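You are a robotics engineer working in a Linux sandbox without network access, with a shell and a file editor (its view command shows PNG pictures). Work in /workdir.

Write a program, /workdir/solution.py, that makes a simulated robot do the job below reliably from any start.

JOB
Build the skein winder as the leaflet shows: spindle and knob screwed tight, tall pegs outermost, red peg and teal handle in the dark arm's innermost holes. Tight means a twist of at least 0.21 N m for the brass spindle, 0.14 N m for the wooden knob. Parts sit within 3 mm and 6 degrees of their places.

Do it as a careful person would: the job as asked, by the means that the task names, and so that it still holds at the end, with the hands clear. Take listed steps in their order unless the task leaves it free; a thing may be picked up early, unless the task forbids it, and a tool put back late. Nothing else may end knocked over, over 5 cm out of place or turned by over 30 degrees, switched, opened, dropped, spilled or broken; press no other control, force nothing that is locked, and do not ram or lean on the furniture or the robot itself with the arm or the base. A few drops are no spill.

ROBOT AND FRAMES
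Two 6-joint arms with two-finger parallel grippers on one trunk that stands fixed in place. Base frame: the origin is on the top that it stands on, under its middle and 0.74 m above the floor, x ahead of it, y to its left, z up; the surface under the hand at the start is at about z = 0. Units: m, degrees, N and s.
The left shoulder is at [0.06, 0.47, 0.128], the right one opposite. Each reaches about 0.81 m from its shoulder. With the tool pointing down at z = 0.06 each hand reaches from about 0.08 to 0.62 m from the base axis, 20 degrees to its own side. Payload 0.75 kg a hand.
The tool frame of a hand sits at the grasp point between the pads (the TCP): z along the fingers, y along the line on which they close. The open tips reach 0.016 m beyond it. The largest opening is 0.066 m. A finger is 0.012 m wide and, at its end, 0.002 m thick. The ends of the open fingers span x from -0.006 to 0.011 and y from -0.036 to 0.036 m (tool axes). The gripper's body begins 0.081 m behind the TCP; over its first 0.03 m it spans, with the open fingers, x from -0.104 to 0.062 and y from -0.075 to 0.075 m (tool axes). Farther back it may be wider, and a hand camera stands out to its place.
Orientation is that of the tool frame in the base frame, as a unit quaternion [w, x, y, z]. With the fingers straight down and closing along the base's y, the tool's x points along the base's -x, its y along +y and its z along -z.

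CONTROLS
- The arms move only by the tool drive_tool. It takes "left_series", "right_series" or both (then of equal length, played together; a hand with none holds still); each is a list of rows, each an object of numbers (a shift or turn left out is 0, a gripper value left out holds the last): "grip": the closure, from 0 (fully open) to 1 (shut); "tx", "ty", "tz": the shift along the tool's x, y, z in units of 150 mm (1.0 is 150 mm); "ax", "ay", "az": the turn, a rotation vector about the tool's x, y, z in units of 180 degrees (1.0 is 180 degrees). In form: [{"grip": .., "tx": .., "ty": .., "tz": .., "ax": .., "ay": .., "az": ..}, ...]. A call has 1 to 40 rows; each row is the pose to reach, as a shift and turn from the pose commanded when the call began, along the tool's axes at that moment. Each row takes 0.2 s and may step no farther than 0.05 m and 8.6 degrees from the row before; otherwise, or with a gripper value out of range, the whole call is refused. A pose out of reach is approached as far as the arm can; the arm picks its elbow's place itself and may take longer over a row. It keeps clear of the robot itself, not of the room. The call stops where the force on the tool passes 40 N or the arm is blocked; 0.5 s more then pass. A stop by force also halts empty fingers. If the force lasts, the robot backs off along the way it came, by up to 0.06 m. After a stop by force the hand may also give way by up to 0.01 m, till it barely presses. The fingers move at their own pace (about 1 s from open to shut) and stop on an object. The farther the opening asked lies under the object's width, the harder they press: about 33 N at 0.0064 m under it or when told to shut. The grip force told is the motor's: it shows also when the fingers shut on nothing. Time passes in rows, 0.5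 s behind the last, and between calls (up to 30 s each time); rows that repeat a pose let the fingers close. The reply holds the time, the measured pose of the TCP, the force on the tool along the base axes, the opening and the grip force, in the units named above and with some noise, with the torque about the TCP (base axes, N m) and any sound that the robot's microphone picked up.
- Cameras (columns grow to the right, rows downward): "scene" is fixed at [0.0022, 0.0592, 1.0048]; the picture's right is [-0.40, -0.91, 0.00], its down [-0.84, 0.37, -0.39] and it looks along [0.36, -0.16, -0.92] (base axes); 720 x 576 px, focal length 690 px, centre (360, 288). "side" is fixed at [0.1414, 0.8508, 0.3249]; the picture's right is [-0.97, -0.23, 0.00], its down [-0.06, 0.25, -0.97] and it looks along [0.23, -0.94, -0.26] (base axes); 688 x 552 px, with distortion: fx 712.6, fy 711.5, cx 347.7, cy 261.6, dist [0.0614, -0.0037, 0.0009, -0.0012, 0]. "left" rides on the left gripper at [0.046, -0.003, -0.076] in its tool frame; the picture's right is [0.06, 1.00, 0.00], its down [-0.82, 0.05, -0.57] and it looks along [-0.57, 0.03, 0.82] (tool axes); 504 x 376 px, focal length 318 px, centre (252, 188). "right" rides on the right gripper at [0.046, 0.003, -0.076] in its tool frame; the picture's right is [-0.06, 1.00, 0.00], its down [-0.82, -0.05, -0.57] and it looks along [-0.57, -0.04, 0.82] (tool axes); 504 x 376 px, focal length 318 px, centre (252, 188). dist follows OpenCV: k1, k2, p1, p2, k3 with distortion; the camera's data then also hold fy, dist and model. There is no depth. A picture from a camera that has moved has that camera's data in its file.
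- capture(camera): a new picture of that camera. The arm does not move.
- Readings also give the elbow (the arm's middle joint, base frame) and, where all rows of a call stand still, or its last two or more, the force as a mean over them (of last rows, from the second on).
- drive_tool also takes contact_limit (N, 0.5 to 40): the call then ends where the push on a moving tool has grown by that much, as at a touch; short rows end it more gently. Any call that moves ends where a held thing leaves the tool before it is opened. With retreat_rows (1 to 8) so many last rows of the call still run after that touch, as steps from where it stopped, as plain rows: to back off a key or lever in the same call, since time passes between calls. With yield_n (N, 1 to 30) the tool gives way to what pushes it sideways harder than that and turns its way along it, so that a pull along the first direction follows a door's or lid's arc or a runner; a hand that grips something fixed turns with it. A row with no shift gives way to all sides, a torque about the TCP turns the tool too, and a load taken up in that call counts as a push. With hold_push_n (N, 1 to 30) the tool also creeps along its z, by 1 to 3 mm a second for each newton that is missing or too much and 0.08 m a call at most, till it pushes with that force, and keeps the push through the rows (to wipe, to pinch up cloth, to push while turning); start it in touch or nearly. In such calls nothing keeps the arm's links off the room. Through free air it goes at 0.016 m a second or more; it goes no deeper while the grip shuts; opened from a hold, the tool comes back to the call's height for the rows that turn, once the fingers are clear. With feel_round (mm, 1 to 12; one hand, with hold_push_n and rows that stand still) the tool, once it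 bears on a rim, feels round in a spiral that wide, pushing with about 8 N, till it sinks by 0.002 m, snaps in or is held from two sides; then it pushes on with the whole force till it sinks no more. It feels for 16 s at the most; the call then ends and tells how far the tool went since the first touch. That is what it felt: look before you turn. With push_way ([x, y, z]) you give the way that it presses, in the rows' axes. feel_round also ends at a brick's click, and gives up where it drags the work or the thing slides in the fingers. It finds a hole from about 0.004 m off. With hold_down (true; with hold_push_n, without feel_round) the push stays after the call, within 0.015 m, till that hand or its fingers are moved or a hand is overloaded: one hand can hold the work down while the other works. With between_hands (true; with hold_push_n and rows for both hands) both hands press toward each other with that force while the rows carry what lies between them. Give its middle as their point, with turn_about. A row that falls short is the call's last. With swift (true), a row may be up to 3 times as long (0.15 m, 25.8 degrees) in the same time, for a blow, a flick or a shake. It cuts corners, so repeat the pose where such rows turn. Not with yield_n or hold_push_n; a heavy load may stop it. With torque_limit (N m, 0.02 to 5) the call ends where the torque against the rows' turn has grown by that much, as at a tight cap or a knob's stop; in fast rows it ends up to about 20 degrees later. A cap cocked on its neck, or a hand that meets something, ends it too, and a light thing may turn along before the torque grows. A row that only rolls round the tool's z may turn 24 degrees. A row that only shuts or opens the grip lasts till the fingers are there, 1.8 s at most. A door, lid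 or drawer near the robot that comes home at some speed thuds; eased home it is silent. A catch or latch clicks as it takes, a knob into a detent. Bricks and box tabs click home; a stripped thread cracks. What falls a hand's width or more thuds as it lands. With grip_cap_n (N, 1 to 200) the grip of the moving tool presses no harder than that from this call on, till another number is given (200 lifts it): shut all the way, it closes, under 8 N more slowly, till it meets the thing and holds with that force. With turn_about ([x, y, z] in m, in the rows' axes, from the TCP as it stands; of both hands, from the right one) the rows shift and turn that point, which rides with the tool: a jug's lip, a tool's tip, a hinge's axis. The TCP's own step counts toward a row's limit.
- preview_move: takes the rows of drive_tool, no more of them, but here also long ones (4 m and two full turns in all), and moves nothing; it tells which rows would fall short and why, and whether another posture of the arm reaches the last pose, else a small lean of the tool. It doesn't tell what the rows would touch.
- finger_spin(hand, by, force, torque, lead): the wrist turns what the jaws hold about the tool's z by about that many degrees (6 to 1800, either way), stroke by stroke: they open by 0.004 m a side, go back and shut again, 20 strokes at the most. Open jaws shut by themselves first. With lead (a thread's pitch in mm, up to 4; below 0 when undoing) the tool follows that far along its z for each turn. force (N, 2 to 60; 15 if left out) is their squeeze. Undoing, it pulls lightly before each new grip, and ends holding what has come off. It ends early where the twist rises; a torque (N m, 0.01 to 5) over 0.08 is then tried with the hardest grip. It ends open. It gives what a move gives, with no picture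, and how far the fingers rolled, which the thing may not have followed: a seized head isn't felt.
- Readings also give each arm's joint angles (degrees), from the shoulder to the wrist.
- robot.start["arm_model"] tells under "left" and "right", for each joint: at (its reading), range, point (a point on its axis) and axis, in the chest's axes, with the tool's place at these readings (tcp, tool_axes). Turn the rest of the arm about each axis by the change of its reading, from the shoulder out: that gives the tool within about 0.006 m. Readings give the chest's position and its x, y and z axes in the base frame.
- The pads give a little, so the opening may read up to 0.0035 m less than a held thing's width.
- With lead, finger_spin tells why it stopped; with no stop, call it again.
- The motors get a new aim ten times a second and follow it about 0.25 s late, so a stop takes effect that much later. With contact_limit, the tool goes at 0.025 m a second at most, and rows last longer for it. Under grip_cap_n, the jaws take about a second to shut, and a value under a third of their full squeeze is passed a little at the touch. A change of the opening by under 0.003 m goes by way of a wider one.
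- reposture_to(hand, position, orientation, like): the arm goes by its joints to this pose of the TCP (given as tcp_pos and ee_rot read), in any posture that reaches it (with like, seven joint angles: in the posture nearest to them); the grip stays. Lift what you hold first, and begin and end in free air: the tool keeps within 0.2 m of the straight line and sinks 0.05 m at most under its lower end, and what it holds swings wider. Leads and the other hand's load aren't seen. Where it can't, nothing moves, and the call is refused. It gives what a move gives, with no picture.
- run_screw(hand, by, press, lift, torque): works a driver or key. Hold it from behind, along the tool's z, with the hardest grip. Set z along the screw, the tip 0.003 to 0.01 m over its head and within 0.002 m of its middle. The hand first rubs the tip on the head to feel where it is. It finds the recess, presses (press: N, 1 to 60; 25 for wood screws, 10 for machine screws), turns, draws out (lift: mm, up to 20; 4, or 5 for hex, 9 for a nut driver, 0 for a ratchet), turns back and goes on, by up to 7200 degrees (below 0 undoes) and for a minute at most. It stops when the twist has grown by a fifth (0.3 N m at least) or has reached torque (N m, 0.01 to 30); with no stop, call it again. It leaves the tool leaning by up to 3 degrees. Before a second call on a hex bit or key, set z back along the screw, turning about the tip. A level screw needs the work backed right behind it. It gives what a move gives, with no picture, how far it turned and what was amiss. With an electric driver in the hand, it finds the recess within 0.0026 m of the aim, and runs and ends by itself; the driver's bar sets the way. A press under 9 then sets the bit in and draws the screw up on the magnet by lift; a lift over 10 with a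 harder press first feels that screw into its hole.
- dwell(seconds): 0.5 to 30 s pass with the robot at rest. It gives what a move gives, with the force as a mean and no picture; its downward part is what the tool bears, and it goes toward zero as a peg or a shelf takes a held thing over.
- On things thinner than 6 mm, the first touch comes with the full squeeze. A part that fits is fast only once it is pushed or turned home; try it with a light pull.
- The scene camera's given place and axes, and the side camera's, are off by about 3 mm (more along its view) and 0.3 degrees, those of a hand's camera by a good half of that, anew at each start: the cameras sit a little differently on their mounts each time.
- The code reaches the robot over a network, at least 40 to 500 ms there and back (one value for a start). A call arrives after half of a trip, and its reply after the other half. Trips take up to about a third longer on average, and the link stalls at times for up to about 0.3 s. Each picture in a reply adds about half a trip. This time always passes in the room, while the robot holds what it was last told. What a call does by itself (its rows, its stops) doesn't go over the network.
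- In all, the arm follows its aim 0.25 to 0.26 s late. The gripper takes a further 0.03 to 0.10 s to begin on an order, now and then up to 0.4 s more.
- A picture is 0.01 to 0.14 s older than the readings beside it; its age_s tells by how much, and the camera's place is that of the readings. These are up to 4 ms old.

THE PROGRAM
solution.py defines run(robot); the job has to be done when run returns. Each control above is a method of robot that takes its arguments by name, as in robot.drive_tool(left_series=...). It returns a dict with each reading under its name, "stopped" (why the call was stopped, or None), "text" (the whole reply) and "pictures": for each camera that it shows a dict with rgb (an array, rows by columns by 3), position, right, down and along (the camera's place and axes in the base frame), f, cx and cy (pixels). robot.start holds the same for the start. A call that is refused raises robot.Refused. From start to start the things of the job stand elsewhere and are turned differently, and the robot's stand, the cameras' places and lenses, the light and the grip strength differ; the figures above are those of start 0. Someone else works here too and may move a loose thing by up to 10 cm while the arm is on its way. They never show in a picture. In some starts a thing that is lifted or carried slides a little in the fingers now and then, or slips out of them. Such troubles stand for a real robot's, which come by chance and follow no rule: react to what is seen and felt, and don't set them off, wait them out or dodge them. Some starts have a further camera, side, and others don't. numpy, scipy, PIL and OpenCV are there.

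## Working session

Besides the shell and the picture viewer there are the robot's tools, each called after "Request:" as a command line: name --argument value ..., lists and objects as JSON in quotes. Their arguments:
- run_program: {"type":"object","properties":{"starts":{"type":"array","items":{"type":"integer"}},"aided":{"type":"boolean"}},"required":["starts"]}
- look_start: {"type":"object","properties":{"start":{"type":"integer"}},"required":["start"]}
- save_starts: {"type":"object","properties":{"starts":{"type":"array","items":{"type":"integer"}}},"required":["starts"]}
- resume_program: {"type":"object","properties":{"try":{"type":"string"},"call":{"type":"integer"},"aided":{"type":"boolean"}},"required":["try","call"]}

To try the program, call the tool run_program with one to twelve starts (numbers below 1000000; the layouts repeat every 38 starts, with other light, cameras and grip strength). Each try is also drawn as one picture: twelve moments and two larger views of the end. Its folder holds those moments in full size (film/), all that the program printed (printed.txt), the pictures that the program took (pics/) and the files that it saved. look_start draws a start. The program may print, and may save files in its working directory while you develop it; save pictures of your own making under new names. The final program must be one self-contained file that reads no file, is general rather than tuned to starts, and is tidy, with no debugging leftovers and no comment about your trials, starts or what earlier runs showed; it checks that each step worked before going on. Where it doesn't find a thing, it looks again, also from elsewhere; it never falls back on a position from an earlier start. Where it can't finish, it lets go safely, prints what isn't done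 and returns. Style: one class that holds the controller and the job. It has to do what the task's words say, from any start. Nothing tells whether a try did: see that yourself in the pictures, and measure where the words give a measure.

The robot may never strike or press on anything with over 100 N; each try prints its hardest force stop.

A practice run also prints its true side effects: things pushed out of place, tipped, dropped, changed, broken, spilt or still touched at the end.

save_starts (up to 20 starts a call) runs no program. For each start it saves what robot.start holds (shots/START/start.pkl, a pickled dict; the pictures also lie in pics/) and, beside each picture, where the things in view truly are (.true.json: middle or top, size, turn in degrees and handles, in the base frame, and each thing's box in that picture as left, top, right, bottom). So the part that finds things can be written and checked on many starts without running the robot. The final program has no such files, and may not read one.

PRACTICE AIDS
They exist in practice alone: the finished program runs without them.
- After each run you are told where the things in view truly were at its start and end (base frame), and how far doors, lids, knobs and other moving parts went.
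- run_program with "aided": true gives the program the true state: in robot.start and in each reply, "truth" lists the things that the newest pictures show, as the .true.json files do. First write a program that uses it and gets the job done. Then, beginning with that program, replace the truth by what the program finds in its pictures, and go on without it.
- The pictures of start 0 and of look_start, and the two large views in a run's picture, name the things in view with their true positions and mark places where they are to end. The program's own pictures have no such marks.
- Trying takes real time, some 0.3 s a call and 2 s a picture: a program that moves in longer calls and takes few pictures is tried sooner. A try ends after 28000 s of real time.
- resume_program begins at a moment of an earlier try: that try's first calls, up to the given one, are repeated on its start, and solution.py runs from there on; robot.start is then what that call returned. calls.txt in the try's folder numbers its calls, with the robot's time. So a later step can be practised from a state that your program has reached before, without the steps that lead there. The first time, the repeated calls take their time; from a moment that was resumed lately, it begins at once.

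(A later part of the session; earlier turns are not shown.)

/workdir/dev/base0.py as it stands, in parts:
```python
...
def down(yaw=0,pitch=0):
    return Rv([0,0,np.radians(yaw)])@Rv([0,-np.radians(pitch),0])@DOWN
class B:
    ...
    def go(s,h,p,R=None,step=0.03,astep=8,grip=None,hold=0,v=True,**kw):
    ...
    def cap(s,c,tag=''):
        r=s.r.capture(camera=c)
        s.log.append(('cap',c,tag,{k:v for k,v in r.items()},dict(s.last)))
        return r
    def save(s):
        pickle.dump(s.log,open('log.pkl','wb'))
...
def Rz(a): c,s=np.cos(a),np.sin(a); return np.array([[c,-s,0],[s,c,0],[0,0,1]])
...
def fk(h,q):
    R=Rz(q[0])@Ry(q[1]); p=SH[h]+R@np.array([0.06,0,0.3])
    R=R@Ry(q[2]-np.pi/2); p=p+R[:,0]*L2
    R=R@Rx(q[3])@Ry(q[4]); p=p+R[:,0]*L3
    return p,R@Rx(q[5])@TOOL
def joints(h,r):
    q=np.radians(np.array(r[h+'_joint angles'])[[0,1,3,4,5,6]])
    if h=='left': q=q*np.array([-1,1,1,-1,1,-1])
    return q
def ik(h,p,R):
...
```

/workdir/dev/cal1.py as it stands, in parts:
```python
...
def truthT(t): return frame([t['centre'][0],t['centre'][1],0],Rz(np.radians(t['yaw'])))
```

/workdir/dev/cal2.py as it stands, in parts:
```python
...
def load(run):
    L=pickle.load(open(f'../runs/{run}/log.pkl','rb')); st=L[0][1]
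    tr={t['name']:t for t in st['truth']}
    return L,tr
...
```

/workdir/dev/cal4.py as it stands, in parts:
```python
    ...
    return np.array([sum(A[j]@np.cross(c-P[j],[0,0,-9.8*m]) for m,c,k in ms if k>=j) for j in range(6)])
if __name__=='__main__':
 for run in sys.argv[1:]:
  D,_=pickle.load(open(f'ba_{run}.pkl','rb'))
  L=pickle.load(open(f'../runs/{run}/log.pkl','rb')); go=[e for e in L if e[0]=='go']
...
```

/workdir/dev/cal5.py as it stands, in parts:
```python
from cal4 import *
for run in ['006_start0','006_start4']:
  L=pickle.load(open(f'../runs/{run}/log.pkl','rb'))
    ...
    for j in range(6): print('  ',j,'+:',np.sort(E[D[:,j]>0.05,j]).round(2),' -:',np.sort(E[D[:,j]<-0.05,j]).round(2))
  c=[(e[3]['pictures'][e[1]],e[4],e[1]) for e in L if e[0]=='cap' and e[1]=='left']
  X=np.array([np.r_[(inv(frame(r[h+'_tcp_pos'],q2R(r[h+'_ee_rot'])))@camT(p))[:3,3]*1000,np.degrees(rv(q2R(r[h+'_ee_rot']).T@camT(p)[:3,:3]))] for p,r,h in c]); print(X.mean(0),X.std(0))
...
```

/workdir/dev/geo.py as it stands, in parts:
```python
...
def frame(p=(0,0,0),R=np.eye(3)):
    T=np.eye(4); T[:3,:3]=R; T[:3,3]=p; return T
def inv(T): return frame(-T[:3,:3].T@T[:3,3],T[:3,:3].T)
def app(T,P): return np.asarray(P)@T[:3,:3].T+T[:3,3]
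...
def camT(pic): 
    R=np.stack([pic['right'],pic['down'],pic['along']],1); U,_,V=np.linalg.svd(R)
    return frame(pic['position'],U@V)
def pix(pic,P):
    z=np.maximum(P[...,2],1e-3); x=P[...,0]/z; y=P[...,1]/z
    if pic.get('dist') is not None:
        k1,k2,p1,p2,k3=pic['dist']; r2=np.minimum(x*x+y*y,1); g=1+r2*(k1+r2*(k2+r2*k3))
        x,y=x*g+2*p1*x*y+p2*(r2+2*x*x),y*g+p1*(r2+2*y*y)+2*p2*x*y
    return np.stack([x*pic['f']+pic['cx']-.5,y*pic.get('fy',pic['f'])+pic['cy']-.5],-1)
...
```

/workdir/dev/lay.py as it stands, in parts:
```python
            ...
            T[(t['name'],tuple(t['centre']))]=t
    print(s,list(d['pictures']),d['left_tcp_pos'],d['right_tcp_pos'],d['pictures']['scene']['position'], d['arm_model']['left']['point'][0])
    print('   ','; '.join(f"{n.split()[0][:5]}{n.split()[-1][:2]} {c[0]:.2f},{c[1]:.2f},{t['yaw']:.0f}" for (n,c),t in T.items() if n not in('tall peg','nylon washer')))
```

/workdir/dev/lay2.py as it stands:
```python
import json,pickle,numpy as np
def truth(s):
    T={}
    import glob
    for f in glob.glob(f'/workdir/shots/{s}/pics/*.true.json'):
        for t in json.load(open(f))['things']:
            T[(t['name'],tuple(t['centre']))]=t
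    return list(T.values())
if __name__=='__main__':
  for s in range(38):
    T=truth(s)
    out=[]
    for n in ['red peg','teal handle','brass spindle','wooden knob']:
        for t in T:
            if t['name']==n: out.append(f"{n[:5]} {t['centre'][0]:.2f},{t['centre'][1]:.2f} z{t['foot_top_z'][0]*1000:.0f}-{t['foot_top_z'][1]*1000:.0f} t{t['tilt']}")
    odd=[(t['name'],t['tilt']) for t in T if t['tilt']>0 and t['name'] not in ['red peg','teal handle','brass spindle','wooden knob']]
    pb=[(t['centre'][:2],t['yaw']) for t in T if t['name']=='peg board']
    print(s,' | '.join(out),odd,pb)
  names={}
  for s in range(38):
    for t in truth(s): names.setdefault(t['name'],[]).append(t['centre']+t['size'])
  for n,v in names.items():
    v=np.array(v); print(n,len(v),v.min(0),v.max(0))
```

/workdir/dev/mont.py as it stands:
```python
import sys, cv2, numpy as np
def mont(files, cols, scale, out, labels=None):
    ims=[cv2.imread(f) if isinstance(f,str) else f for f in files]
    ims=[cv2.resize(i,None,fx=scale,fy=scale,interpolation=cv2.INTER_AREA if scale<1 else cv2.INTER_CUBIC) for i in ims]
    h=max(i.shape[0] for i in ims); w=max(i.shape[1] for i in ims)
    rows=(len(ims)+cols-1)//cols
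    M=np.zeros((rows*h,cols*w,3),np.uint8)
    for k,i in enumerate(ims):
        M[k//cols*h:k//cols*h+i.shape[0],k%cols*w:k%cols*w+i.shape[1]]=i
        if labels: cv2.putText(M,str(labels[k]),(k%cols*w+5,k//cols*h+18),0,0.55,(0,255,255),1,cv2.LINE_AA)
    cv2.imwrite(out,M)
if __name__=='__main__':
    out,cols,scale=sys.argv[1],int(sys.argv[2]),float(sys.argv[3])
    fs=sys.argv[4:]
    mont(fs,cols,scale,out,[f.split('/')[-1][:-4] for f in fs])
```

```bash
cd /workdir/dev; cat > cal6.py <<'E'
from cal4 import *
L=pickle.load(open(f'../runs/007_start0/log.pkl','rb'))
prev=None
for e in L[1:]:
    if e[0]!='go' or e[1]!='right': continue
    h=e[1]; qc=np.degrees(ik(h,*e[2])); qm=np.degrees(ik(h,e[3][h+'_tcp_pos'],q2R(e[3][h+'_ee_rot'])))
    if prev is not None: print(f"{e[3]['t']:.1f} dc {(qc-prev[0])[0]:.2f}",'dm',(qm-prev[1]).round(2),'err',(qm-qc).round(2),e[3][h+'_ft_force'])
    prev=qc,qm
E
python3 cal6.py
```

```text
8.3 dc 0.25 dm [ 0.23  0.61 -0.37 -0.04  0.34  0.24] err [-0.04  0.26 -0.07 -0.7   0.29  0.05] [-4.6, -8.3, -2.0]
9.4 dc 0.25 dm [0.   0.05 0.02 0.39 0.1  0.02] err [-0.29  0.06 -0.29 -0.56  0.14 -0.18] [-1.5, -3.1, 1.0]
10.5 dc 0.25 dm [ 0.28  0.27 -0.03  0.23  0.29  0.39] err [-0.26  0.08 -0.57 -0.58  0.18 -0.05] [-0.4, -2.1, 1.5]
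11.7 dc 0.25 dm [0.39 0.31 0.15 0.37 0.28 0.41] err [-0.12  0.14 -0.67 -0.46  0.21  0.11] [0.3, 0.6, 2.8]
12.8 dc 0.25 dm [ 0.27  0.17  0.27 -0.02  0.13  0.27] err [-0.11  0.06 -0.65 -0.73  0.08  0.13] [0.9, 0.3, 1.7]
13.8 dc 0.25 dm [0.13 0.3  0.12 0.36 0.32 0.05] err [-0.22  0.11 -0.78 -0.62  0.15 -0.06] [0.8, 0.9, 1.9]
15.0 dc 0.25 dm [0.23 0.18 0.66 0.25 0.11 0.27] err [-0.24  0.04 -0.37 -0.62  0.01 -0.04] [-1.4, -1.9, 2.0]
16.1 dc 0.25 dm [0.22 0.46 0.05 0.38 0.63 0.14] err [-0.27  0.26 -0.58 -0.48  0.38 -0.16] [-0.2, -3.1, 1.9]
17.1 dc -0.25 dm [ 0.01  0.06 -0.09 -0.06 -0.07  0.02] err [-0.01  0.57 -0.42 -0.3   0.57  0.12] [-0.6, -0.7, 1.0]
18.2 dc -0.25 dm [-0.2  -0.06  0.01 -0.27 -0.32 -0.04] err [ 0.04  0.76 -0.16 -0.32  0.49  0.32] [-1.5, -3.1, -0.5]
19.3 dc -0.25 dm [-0.17 -0.04 -0.03 -0.34 -0.4  -0.1 ] err [ 0.12  0.97  0.06 -0.41  0.34  0.48] [0.2, 0.9, -0.5]
20.3 dc -0.25 dm [-0.14  0.03 -0.39 -0.37  0.04 -0.15] err [ 0.23  1.25 -0.08 -0.54  0.63  0.58] [-1.3, -3.5, -2.7]
21.4 dc -0.25 dm [-0.29 -0.08 -0.12 -0.25 -0.35 -0.18] err [ 0.19  1.42  0.05 -0.53  0.53  0.65] [0.0, 0.3, -2.1]
22.4 dc -0.25 dm [-0.51 -0.02 -0.49 -0.1   0.   -0.49] err [-0.07  1.66 -0.19 -0.38  0.79  0.41] [1.6, 1.7, -3.1]
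23.5 dc -0.25 dm [-0.02 -0.21 -0.1  -0.43 -0.52 -0.6 ] err [ 0.15  1.7  -0.04 -0.56  0.51  0.07] [2.2, 5.2, -1.9]
24.6 dc -0.25 dm [-0.32 -0.4  -0.06 -0.26 -0.35 -0.11] err [ 0.08  1.55  0.15 -0.57  0.42  0.21] [1.7, 2.9, -2.1]
25.6 dc -0.25 dm [-0.19 -0.22 -0.12 -0.12 -0.27 -0.16] err [ 0.14  1.57  0.28 -0.44  0.4   0.3 ] [1.3, 3.4, -2.7]
26.7 dc -0.25 dm [-0.36 -0.3  -0.06 -0.22 -0.19 -0.31] err [ 0.03  1.52  0.47 -0.41  0.46  0.23] [1.8, 1.7, -2.7]
27.7 dc -0.25 dm [-0.33 -0.19 -0.38 -0.01 -0.1  -0.23] err [-0.05  1.58  0.35 -0.17  0.61  0.25] [1.0, 1.0, -3.7]
28.8 dc -0.25 dm [-0.24 -0.1  -0.59 -0.19 -0.27 -0.2 ] err [-0.04  1.73  0.   -0.11  0.59  0.3 ] [-0.1, -0.3, -4.4]
29.9 dc 0.50 dm [ 0.49 -0.04  0.01 -0.07 -0.06  0.4 ] err [-0.05  1.18 -0.48 -0.68  0.03  0.2 ] [2.6, 6.6, -1.0]
30.9 dc 0.50 dm [ 0.48 -0.03  0.53  0.36  0.5   0.31] err [-0.07  0.66 -0.45 -0.82  0.03  0.01] [2.6, 5.4, 1.3]
31.9 dc 0.50 dm [0.65 0.07 0.44 0.35 0.65 1.08] err [ 0.08  0.23 -0.52 -0.97  0.18  0.59] [1.5, 1.9, 0.5]
33.0 dc 0.50 dm [0.36 0.2  0.47 0.72 0.39 0.05] err [-0.06 -0.07 -0.55 -0.75  0.07  0.14] [0.6, -0.4, 1.9]
34.0 dc 0.50 dm [0.52 0.45 0.63 0.42 0.31 0.52] err [-0.04 -0.12 -0.42 -0.83 -0.12  0.17] [0.6, -0.3, 2.4]
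36.1 dc 0.00 dm [ 0.    0.03  0.07  0.13  0.08 -0.03] err [-0.04 -0.09 -0.34 -0.7  -0.04  0.14] [-0.7, -1.2, 1.1]
38.1 dc 0.00 dm [-0.02  0.02  0.06  0.06  0.02 -0.04] err [-0.06 -0.07 -0.29 -0.64 -0.01  0.1 ] [-0.1, -1.4, 0.8]
39.2 dc -1.00 dm [-0.81  0.01 -0.86 -0.82 -0.29 -0.62] err [ 0.13  0.94 -0.14 -0.46  0.69  0.48] [-1.8, -3.9, -0.7]
40.3 dc -1.00 dm [-1.2   0.02 -1.06 -0.82 -0.8  -1.12] err [-0.06  1.96 -0.2  -0.28  0.9   0.36] [1.0, 0.8, -3.1]
41.4 dc -1.00 dm [-0.99 -0.79 -1.44 -1.08 -0.64 -1.44] err [-0.05  2.17 -0.64 -0.36  1.25 -0.08] [1.4, 0.8, -3.6]
44.3 dc 2.00 dm [ 1.98 -0.3   2.15  1.59  0.72  2.07] err [-0.07 -0.13 -0.49 -0.77 -0.03 -0.01] [0.9, 0.5, 1.5]
47.1 dc 2.00 dm [1.86 2.22 1.61 2.12 2.31 2.29] err [-0.21  0.09 -0.88 -0.65  0.28  0.28] [0.8, 1.2, 2.2]
48.4 dc -2.00 dm [-1.77  0.02 -1.67 -1.73 -1.18 -1.93] err [ 0.02  2.11 -0.54 -0.39  1.1   0.35] [1.5, 0.1, -3.4]
49.6 dc -2.00 dm [-1.92 -2.28 -1.46 -2.01 -2.39 -2.01] err [ 0.09  1.83 -0.01 -0.39  0.71  0.34] [0.2, 1.6, -3.2]
52.7 dc 0.00 dm [ 0.   -0.11 -0.17 -0.02  0.02  0.  ] err [ 0.1   1.72 -0.18 -0.41  0.74  0.34] [2.7, 3.2, -3.0]
56.4 dc -44.59 dm [-44.12 -45.16  40.1    1.8    7.31  15.76] err [ 0.57  0.49 -0.34 -0.11 -0.12  0.69] [6.0, 2.7, 2.0]
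```

```bash
cd /workdir/dev
cat > cal7.py <<'E'
from cal4 import *
from mont import mont
def calib(run,h):
    D,Ts=pickle.load(open(f'ba_{run}.pkl','rb')); d=[x for x in D if x[0]==h]; Cn=inv(d[0][2])@d[0][4]
    def model(x,C0):
        T=C0@inv(Cn); q=ik(h,T[:3,3],T[:3,:3])
        return frame(x[12:15],Rv(x[15:18]))@frame(*fk(h,q+x[:6]))@Cn@frame(x[6:9],Rv(x[9:12]))
    def res(x):
        return np.r_[np.ravel([np.r_[(model(x,e[4])-e[1])[:3,3]*1000,np.degrees(rv(model(x,e[4])[:3,:3]@e[1][:3,:3].T))*3] for e in d if e[3]>200]),x*np.r_[[3]*6,[200]*3,[100]*3,[30]*6]]
    x=least_squares(res,np.zeros(18)).x
    return (lambda C0:model(x,C0)),Ts
if __name__=='__main__':
    cal={h:calib('006_start0',h)[0] for h in('left','right')}
    L=[e for e in pickle.load(open('../runs/005_start0/log.pkl','rb')) if e[0]=='cap']
    import json
    p=cv2.imread('../runs/004_start0/pics/'+sorted(f for f in os.listdir('../runs/004_start0/pics') if 'left.png' in f)[-1])[...,::-1].copy()
    j=json.load(open('../runs/004_start0/pics/'+sorted(f for f in os.listdir('../runs/004_start0/pics') if 'left.json' in f)[-1])); j['rgb']=p
    pics=[(e[1],e[3]['pictures'][e[1]]) for e in L]+[('left',j)]
    ims=[]
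    for k,xy,zr in((0,(.174,-.169),(-5,75)),(1,(.213,-.294),(-5,75)),(9,(.475,-.127),(-10,70)),(3,(.335,.005),(-15,65)),(2,(.28,-.223),(0,80)),(7,(.433,-.258),(35,115))):
        h,pic=pics[k]; C=cal[h](camT(pic)); v=np.r_[xy,0]-C[:3,3]; v[2]=0; v/=np.linalg.norm(v); u=np.cross(v,[0,0,1])
        s=10; w=25 if k in(2,) else 18; Z,U=np.meshgrid(np.arange(zr[1],zr[0],-1/s),np.arange(-w,w,1/s),indexing='ij')
        uv=pix(pic,app(inv(C),np.r_[xy,0]+U[...,None]*u/1000+Z[...,None]*np.array([0,0,.001]))).astype(np.float32)
        o=cv2.remap(pic['rgb'][...,::-1].copy(),uv[...,0],uv[...,1],cv2.INTER_CUBIC)
        for z in range(zr[0],zr[1],5): y=(zr[1]-z)*s; cv2.line(o,(0,y),(999,y),(0,200,0),1); cv2.putText(o,str(z),(0,y),0,.4,(255,0,255))
        for x in range(-15,16,5): cv2.line(o,((x+w)*s,0),((x+w)*s,999),(0,200,0),1)
        ims.append(o)
    cv2.imwrite('v.png',np.hstack(ims[:5]))
    cv2.imwrite('v2.png',ims[5][:400])
E
python3 cal7.py
```

```text
(no output)
```

View /workdir/dev/v.png

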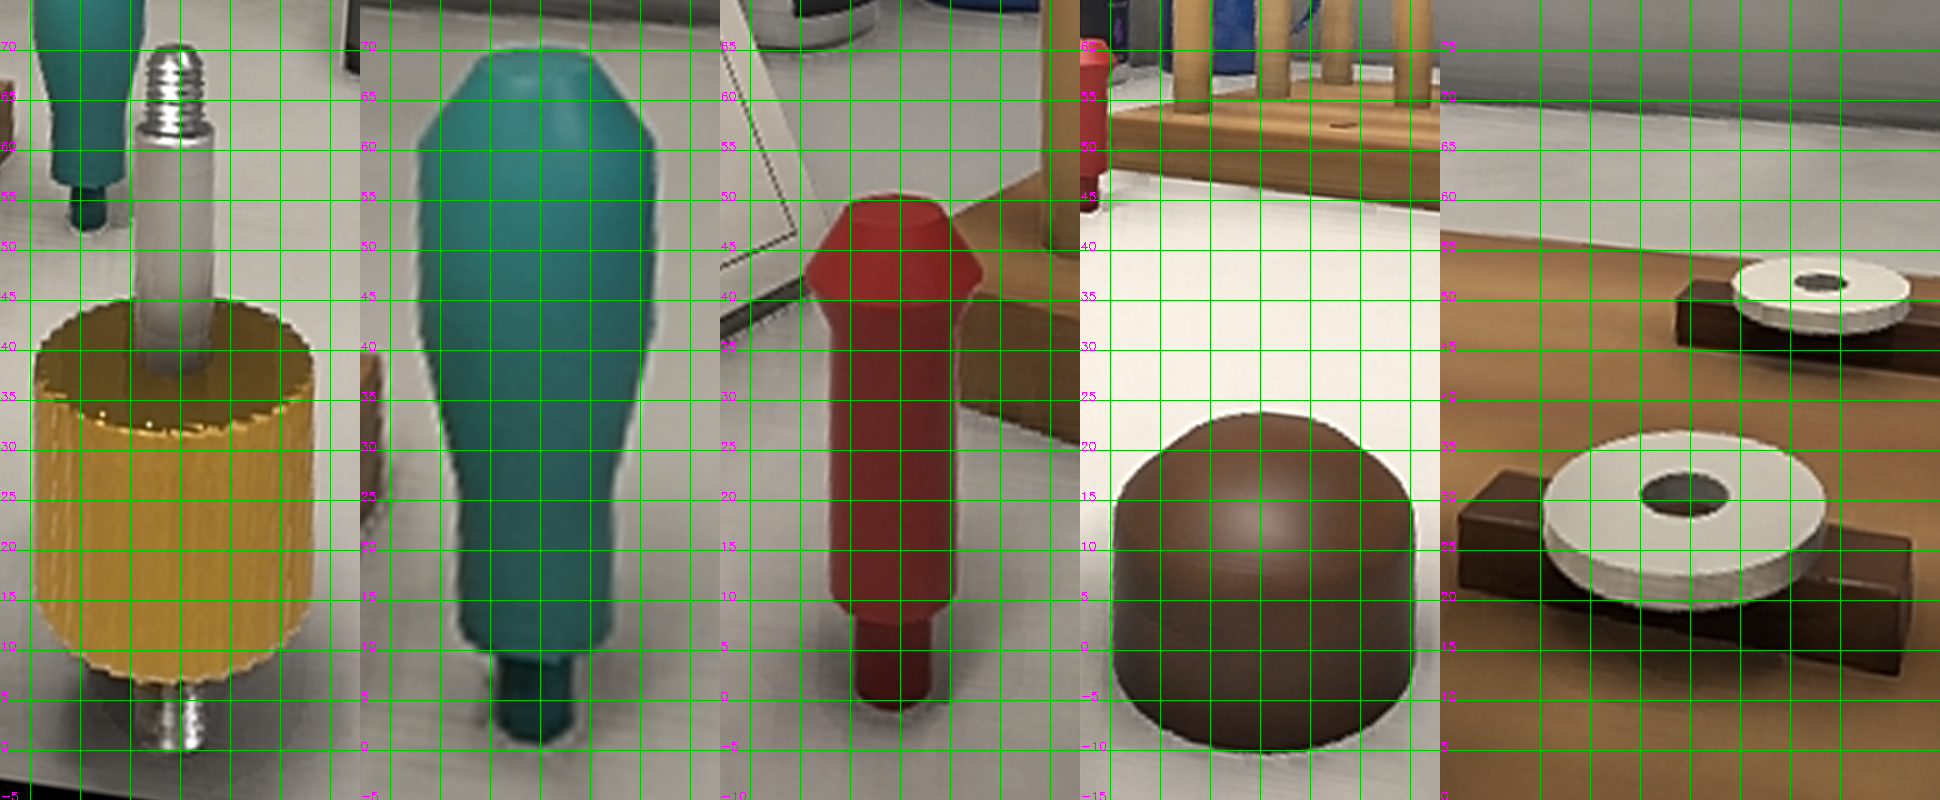

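View /workdir/dev/v2.png

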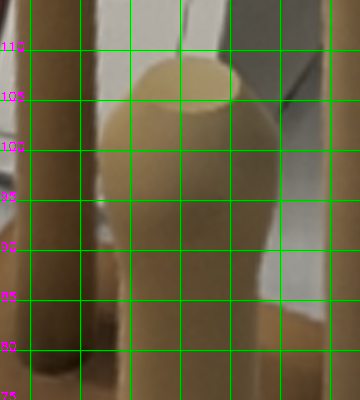

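```bash
cd /workdir; cat > solution.py <<'E'
import sys; sys.path.insert(0,'/workdir/dev')
from base0 import *
def run(robot):
    b=B(robot)
    b.go('left',[0.3,0.4,0.2],down(0),v=False)
    h,p='right',[0.28,-0.05,0.11]
    R=down(60)
    b.go(h,p,R,v=False,hold=2)
    q=ik(h,p,R)
    for d,n in((0.3,6),(0.04,45),(-0.3,6),(-0.04,45),(0,6)):
        for k in range(n):
            q=q+np.radians(d); b.go(h,*fk(h,q),v=False)
    for k in range(12):
        q=q+np.radians(1.5); b.go(h,*fk(h,q),v=False,step=0.002) if k%4<2 else 0
        if k%4>=2: q=q-np.radians(3); b.go(h,*fk(h,q),v=False,step=0.002)
    b.save()
E
```

```text
(no output)
```

Request:
run_program --starts '[1]' --aided true

```text
start 1: the program ran to its end; ended at 154 s after 122 calls; force stops 0; side effects: none; picture: runs/008_start1/film.png
truly, at the start (base frame, m): winder foot middle [0.244, 0.018, 0.01], turned 177.0 degrees; cross foot middle [0.477, 0.054, 0.01], turned -79.0 degrees; nylon washer middle [0.19, -0.194, 0.028], turned -88.0 degrees; nylon washer middle [0.192, -0.264, 0.028], turned -88.0 degrees; pale arm middle [0.264, 0.145, 0.008], turned -21.0 degrees; dark arm middle [0.258, 0.313, 0.008], turned -7.0 degrees; tall peg middle [0.402, -0.166, 0.057], turned -88.0 degrees; tall peg middle [0.404, -0.221, 0.057], turned -88.0 degrees; tall peg middle [0.406, -0.276, 0.057], turned -88.0 degrees; tall peg middle [0.344, -0.223, 0.057], turned -88.0 degrees; red peg middle [0.267, -0.344, 0.024], turned -150.0 degrees; teal handle middle [0.484, -0.21, 0.034], turned 33.0 degrees; brass spindle middle [0.296, -0.053, 0.034], turned 13.0 degrees; wooden knob middle [0.402, -0.386, 0.01], turned 104.0 degrees; peg board middle [0.291, -0.225, 0.013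], turned -88.0 degrees; skein winder leaflet middle [0.647, -0.023, 0.133], turned -90.0 degrees
truly, at the end (base frame, m): winder foot middle [0.244, 0.018, 0.01], turned 177.0 degrees; cross foot middle [0.477, 0.054, 0.01], turned -79.0 degrees; nylon washer middle [0.19, -0.194, 0.028], turned -88.0 degrees; nylon washer middle [0.192, -0.264, 0.028], turned -88.0 degrees; pale arm middle [0.264, 0.145, 0.008], turned -21.0 degrees; dark arm middle [0.258, 0.313, 0.008], turned -7.0 degrees; tall peg middle [0.402, -0.166, 0.057], turned -88.0 degrees; tall peg middle [0.404, -0.221, 0.057], turned -88.0 degrees; tall peg middle [0.406, -0.276, 0.057], turned -88.0 degrees; tall peg middle [0.344, -0.223, 0.057], turned -88.0 degrees; red peg middle [0.267, -0.344, 0.024], turned -150.0 degrees; teal handle middle [0.484, -0.21, 0.034], turned 33.0 degrees; brass spindle middle [0.296, -0.053, 0.034], turned 13.0 degrees; wooden knob middle [0.402, -0.386, 0.01], turned 104.0 degrees; roof frame middle [0.298, 0.477, 0.025], turned -90.0 degrees; peg board middle [0.291, -0.225, 0.013], turned -88.0 degrees
```

```bash
cd /workdir/dev; cat > plot.py <<'E'
import numpy as np, cv2
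def plot(series,out='v.png',w=600,h=260,cols=3):
    ims=[]
    for title,curves in series:
        im=np.full((h,w,3),255,np.uint8); A=np.vstack([np.c_[x,y] for x,y in curves]); lo=A.min(0); hi=A.max(0)+1e-9
        for k,(x,y) in enumerate(curves):
            P=((np.c_[x,y]-lo)/(hi-lo)*[w-50,-(h-40)]+[45,h-20]).astype(np.int32); c=[(200,0,0),(0,0,220),(0,150,0),(0,140,200),(150,0,150)][k%5]
            cv2.polylines(im,[P],False,c,1,cv2.LINE_AA)
            for p in P: cv2.circle(im,tuple(p.tolist()),2,c,-1)
        for t,p in((title,(60,12)),(f'{hi[1]:.2f}',(0,24)),(f'{lo[1]:.2f}',(0,h-20)),(f'{lo[0]:.2f}',(40,h-4)),(f'{hi[0]:.2f}',(w-50,h-4))): cv2.putText(im,t,p,0,.42,(0,0,0),1,cv2.LINE_AA)
        ims.append(im)
    from mont import mont; mont(ims,cols,1,out)
E
python3 - <<'E'
from cal4 import *
from plot import plot
L=[e for e in pickle.load(open(f'../runs/008_start1/log.pkl','rb')) if e[1]=='right']
h='right'; qc=np.degrees([ik(h,*e[2]) for e in L]); qm=np.degrees([ik(h,e[3][h+'_tcp_pos'],q2R(e[3][h+'_ee_rot'])) for e in L]); qj=np.degrees([joints(h,e[3]) for e in L])
n=np.arange(len(L)); plot([(f'j{j}',[(n,qc[:,j]),(n,qm[:,j]),(n,qj[:,j])]) for j in range(6)],h=380)
E
```

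```text
(no output)
```

View /workdir/dev/v.png

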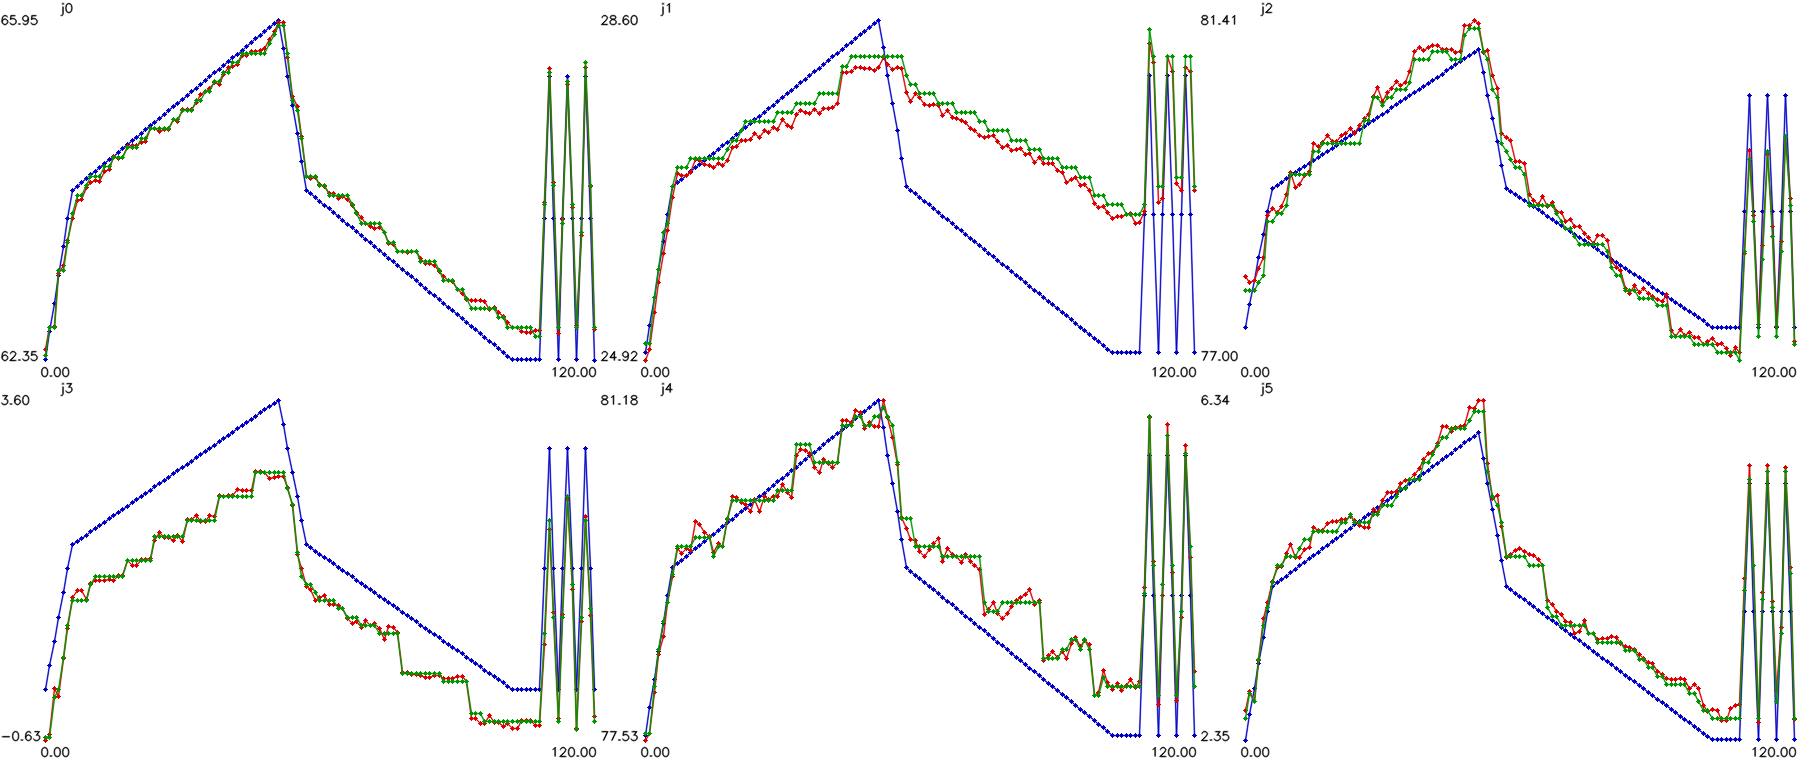

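```bash
cd /workdir/dev; python3 - <<'E'
from cal4 import *
from plot import plot
L=[e for e in pickle.load(open(f'../runs/008_start1/log.pkl','rb')) if e[1]=='right']
h='right'; A=Rz(np.radians(64))
ep=np.array([A.T@(np.array(e[3][h+'_tcp_pos'])-e[2][0])*1000 for e in L]); er=np.array([A.T@np.degrees(rv(q2R(e[3][h+'_ee_rot'])@e[2][1].T)) for e in L])
n=np.arange(len(L)); plot([(t,[(n,ep[:,j])]) for j,t in enumerate(['radial','tang','z'])]+[(t,[(n,er[:,j])]) for j,t in enumerate(['r radial','r tang','r z'])],h=300)
E
```

```text
(no output)
```

View /workdir/dev/v.png

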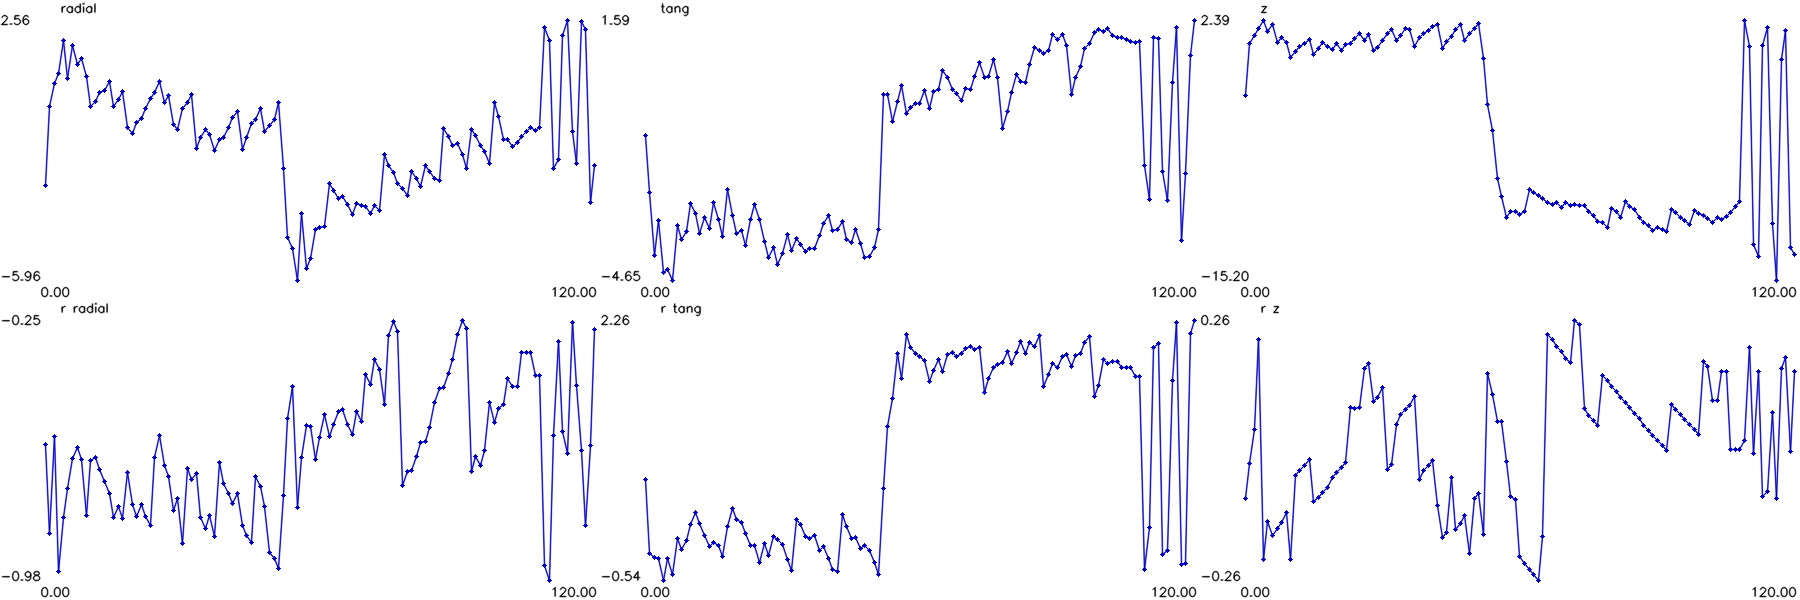

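```bash
cd /workdir/dev; cat > col.py <<'E'
from cal1 import *
from lay2 import truth
import json
def balance(rgb):
    a=np.log(rgb.astype(np.float32)+4); l=a.mean(2); c=a-l[...,None]
    m=(l>np.percentile(l,55))&(l<np.log(250))&(np.abs(c).max(2)<0.2)
    ref=np.median(a[m],0); a=a-ref
    return np.dstack([a.mean(2),a[...,0]-a[...,2],a[...,1]-(a[...,0]+a[...,2])/2])
pts={'winder foot':[(x,0,.02) for x in(-.08,-.05,.05,.08)],'cross foot':[(x,0,.02) for x in(-.08,-.05,.05,.08)],'pale arm':[(x,0,.016) for x in(-.115,-.075,.075,.115)],'dark arm':[(x,0,.016) for x in(-.115,-.075,.075,.115)],
 'peg board':[(x,y,.018) for x in(-.05,0.02,.06) for y in(-.05,0.01)],'red peg':[(0,0,.04)],'teal handle':[(0,0,.05)],'brass spindle':[(0,0,.022)],'wooden knob':[(0,0,.01)],'nylon washer':[(.009,0,.029),(-.009,0,.029)],'tall peg':[(0,0,.095)]}
cols=dict(zip(pts,[(0,200,255),(0,0,120),(0,160,255),(60,0,90),(0,110,200),(0,0,255),(160,160,0),(0,220,220),(120,0,200),(200,0,0),(0,180,0)]))
im=np.full((600,1500,3),255,np.uint8); S={}
for s in range(38):
    d=pickle.load(open(f'../shots/{s}/start.pkl','rb'))
    for c in('scene','side'):
        pic=d['pictures'][c]; F=balance(pic['rgb'])
        for t in json.load(open(f'../shots/{s}/pics/000_{c}.true.json'))['things']:
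            if t['name'] in pts and t['tilt']==0:
                uv=np.round(pix(pic,app(inv(camT(pic))@truthT(t),np.array(pts[t['name']])))).astype(int)
                for u,v in uv:
                    if 0<=u<F.shape[1] and 0<=v<F.shape[0]:
                        f=F[v,u]; S.setdefault(t['name'],[]).append(f)
                        cv2.circle(im,(int(300+f[1]*250),int(300-f[2]*400)),2,cols[t['name']],-1); cv2.circle(im,(int(1050+f[1]*250),int(130-f[0]*200)),2,cols[t['name']],-1)
for n,v in S.items():
    v=np.array(v); v=v[np.hypot(v[:,1],v[:,2])>.13] if n!='nylon washer' else v
    print(n.ljust(14),'l',np.percentile(v[:,0],[3,25,50,75,97]).round(2),'sat',np.percentile(np.hypot(v[:,1],v[:,2]),[3,25,50,75,97]).round(2),'hue',np.percentile(np.degrees(np.arctan2(v[:,2],v[:,1])),[3,25,50,75,97]).round(0))
E
python3 col.py
cat > ../solution.py <<'E'
import sys; sys.path.insert(0,'/workdir/dev')
from base0 import *
def run(robot):
    b=B(robot)
    b.go('right',[0.36,-0.45,0.22],down(0),v=False)
    b.go('left',[0.15,0.12,0.13],down(-75),v=False)
    for g in(0,.3,.6,.8,1):
        b.go('left',b.cmd['left'][0],grip=g,hold=4,v=False); b.cap('left'); print(g,b.last['left_gripper_width'],b.last['left_finger_force'])
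    b.go('left',b.cmd['left'][0],grip=0,hold=4,v=False)
    R=Rz(np.radians(-90))@down(0,90)
    b.go('left',[0.25,-0.02,0.25],down(-70,45),v=False)
    b.go('left',[0.25,-0.1,0.3],R,v=False); b.cap('scene')
    b.go('left',[0.25,-0.1,0.3],R@Rz(np.pi/2),v=False); b.cap('scene')
    b.save()
E
```

```text
winder foot    l [-0.41 -0.24 -0.15 -0.1   0.04] sat [0.34 0.41 0.47 0.51 0.56] hue [3. 5. 6. 7. 8.]
cross foot     l [-0.99 -0.82 -0.68 -0.54 -0.44] sat [0.22 0.31 0.47 0.55 0.63] hue [-12.  -8.  -5.  -3.  -1.]
nylon washer   l [-1.12 -0.27 -0.05  0.02  0.19] sat [0.01 0.03 0.04 0.07 0.48] hue [-10.   3.  10.  22.  61.]
pale arm       l [-0.19 -0.09 -0.05  0.01  0.18] sat [0.35 0.4  0.45 0.48 0.51] hue [5. 6. 7. 7. 8.]
dark arm       l [-0.93 -0.76 -0.68 -0.57 -0.45] sat [0.27 0.35 0.45 0.53 0.62] hue [-11.  -8.  -5.  -4.  -1.]
tall peg       l [-0.67 -0.44 -0.34 -0.25 -0.12] sat [0.28 0.41 0.47 0.53 0.61] hue [ 6.  9. 10. 10. 12.]
red peg        l [-1.24 -0.97 -0.82 -0.67 -0.35] sat [0.39 0.75 0.96 1.07 1.25] hue [-28. -27. -26. -25. -22.]
teal handle    l [-1.09 -0.87 -0.79 -0.68 -0.29] sat [0.4  0.83 0.92 0.96 1.02] hue [151. 155. 156. 156. 159.]
brass spindle  l [-1.23 -0.94 -0.67 -0.51  0.18] sat [0.4  0.95 1.05 1.12 1.35] hue [ 9. 14. 15. 16. 28.]
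wooden knob    l [-1.43 -0.99 -0.83 -0.68 -0.42] sat [0.19 0.28 0.36 0.46 0.58] hue [-17. -10.  -8.  -4.   3.]
peg board      l [-0.83 -0.7  -0.61 -0.55 -0.44] sat [0.38 0.5  0.56 0.61 0.67] hue [0. 2. 4. 5. 6.]
```

Request:
run_program --starts '[0]' --aided true

```text
start 0: the program ran to its end; ended at 28 s after 18 calls; force stops 0; side effects: none; picture: runs/009_start0/film.png
truly, at the start (base frame, m): winder foot middle [0.393, 0.073, 0.01], turned 178.0 degrees; cross foot middle [0.226, -0.002, 0.01], turned -79.0 degrees; nylon washer middle [0.28, -0.223, 0.028], turned -90.0 degrees; nylon washer middle [0.28, -0.293, 0.028], turned -90.0 degrees; pale arm middle [0.347, 0.219, 0.008], turned -173.0 degrees; dark arm middle [0.36, 0.337, 0.008], turned -177.0 degrees; tall peg middle [0.493, -0.203, 0.057], turned -90.0 degrees; tall peg middle [0.493, -0.258, 0.057], turned -90.0 degrees; tall peg middle [0.493, -0.313, 0.057], turned -90.0 degrees; tall peg middle [0.433, -0.258, 0.057], turned -90.0 degrees; red peg middle [0.475, -0.127, 0.024], turned -28.0 degrees; teal handle middle [0.213, -0.294, 0.034], turned 7.0 degrees; brass spindle middle [0.174, -0.169, 0.034], turned 167.0 degrees; wooden knob middle [0.335, 0.005, 0.01], turned 71.0 degrees; peg board middle [0.381, -0.258, 0.013], turned -90.0 degrees; skein winder leaflet middle [0.635, 0.009, 0.133], turned -89.0 degrees
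truly, at the end (base frame, m): winder foot middle [0.393, 0.073, 0.01], turned 178.0 degrees; cross foot middle [0.226, -0.002, 0.01], turned -79.0 degrees; nylon washer middle [0.28, -0.223, 0.028], turned -90.0 degrees; nylon washer middle [0.28, -0.293, 0.028], turned -90.0 degrees; pale arm middle [0.347, 0.219, 0.008], turned -173.0 degrees; dark arm middle [0.36, 0.337, 0.008], turned -177.0 degrees; tall peg middle [0.493, -0.203, 0.057], turned -90.0 degrees; tall peg middle [0.493, -0.258, 0.057], turned -90.0 degrees; tall peg middle [0.493, -0.313, 0.057], turned -90.0 degrees; tall peg middle [0.433, -0.258, 0.057], turned -90.0 degrees; red peg middle [0.475, -0.127, 0.024], turned -28.0 degrees; teal handle middle [0.213, -0.294, 0.034], turned 7.0 degrees; brass spindle middle [0.174, -0.169, 0.034], turned 167.0 degrees; wooden knob middle [0.335, 0.005, 0.01], turned 71.0 degrees; peg board middle [0.381, -0.258, 0.013], turned -90.0 degrees; enamel mug middle [0.668, -0.503, 0.04], turned -130.0 degrees
0 0.0657 0.2
0.3 0.0461 0.1
0.6 0.026 0.0
0.8 0.0129 0.0
1 0.0001 25.6
```

```bash
cd /workdir/dev; cat > cal8.py <<'E'
from cal7 import *
cal=calib('006_start0','left')[0]
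L=[e for e in pickle.load(open('../runs/009_start0/log.pkl','rb')) if e[0]=='cap']
ims=[]
Tr=frame(L[0][4]['left_tcp_pos'],q2R(L[0][4]['left_ee_rot']))
for e,ax in zip(L[5:],(1,0)):
    pic=e[3]['pictures']['scene']; Tr=frame(e[4]['left_tcp_pos'],q2R(e[4]['left_ee_rot']))
    Cn=inv(frame(L[0][4]['left_tcp_pos'],q2R(L[0][4]['left_ee_rot'])))@camT(L[0][3]['pictures']['left'])
    T=cal(Tr@Cn)@inv(Cn)
    U,Z=np.meshgrid(np.arange(-120,120,.5),np.arange(-260,40,.5),indexing='ij'); P=np.zeros(U.shape+(3,)); P[...,ax]=U/1000; P[...,2]=Z/1000
    uv=pix(pic,app(inv(camT(pic))@T,P)).astype(np.float32)
    o=cv2.remap(pic['rgb'][...,::-1].copy(),uv[...,0],uv[...,1],cv2.INTER_CUBIC); o=(255*(o/255)**.6).astype(np.uint8)
    for z in range(-260,40,20): cv2.line(o,((z+260)*2,0),((z+260)*2,999),(0,160,0),1); cv2.putText(o,str(z),((z+260)*2,470),0,.35,(255,0,255))
    for x in range(-120,120,20): cv2.line(o,(0,(x+120)*2),(999,(x+120)*2),(0,160,0),1); cv2.putText(o,str(x),(570,(x+120)*2),0,.35,(255,0,255))
    ims.append(o)
ims+=[e[3]['pictures']['left']['rgb'][...,::-1] for e in (L[2],L[4])]
mont(ims,2,1,'v.png')
E
python3 cal8.py
```

```text
(no output)
```

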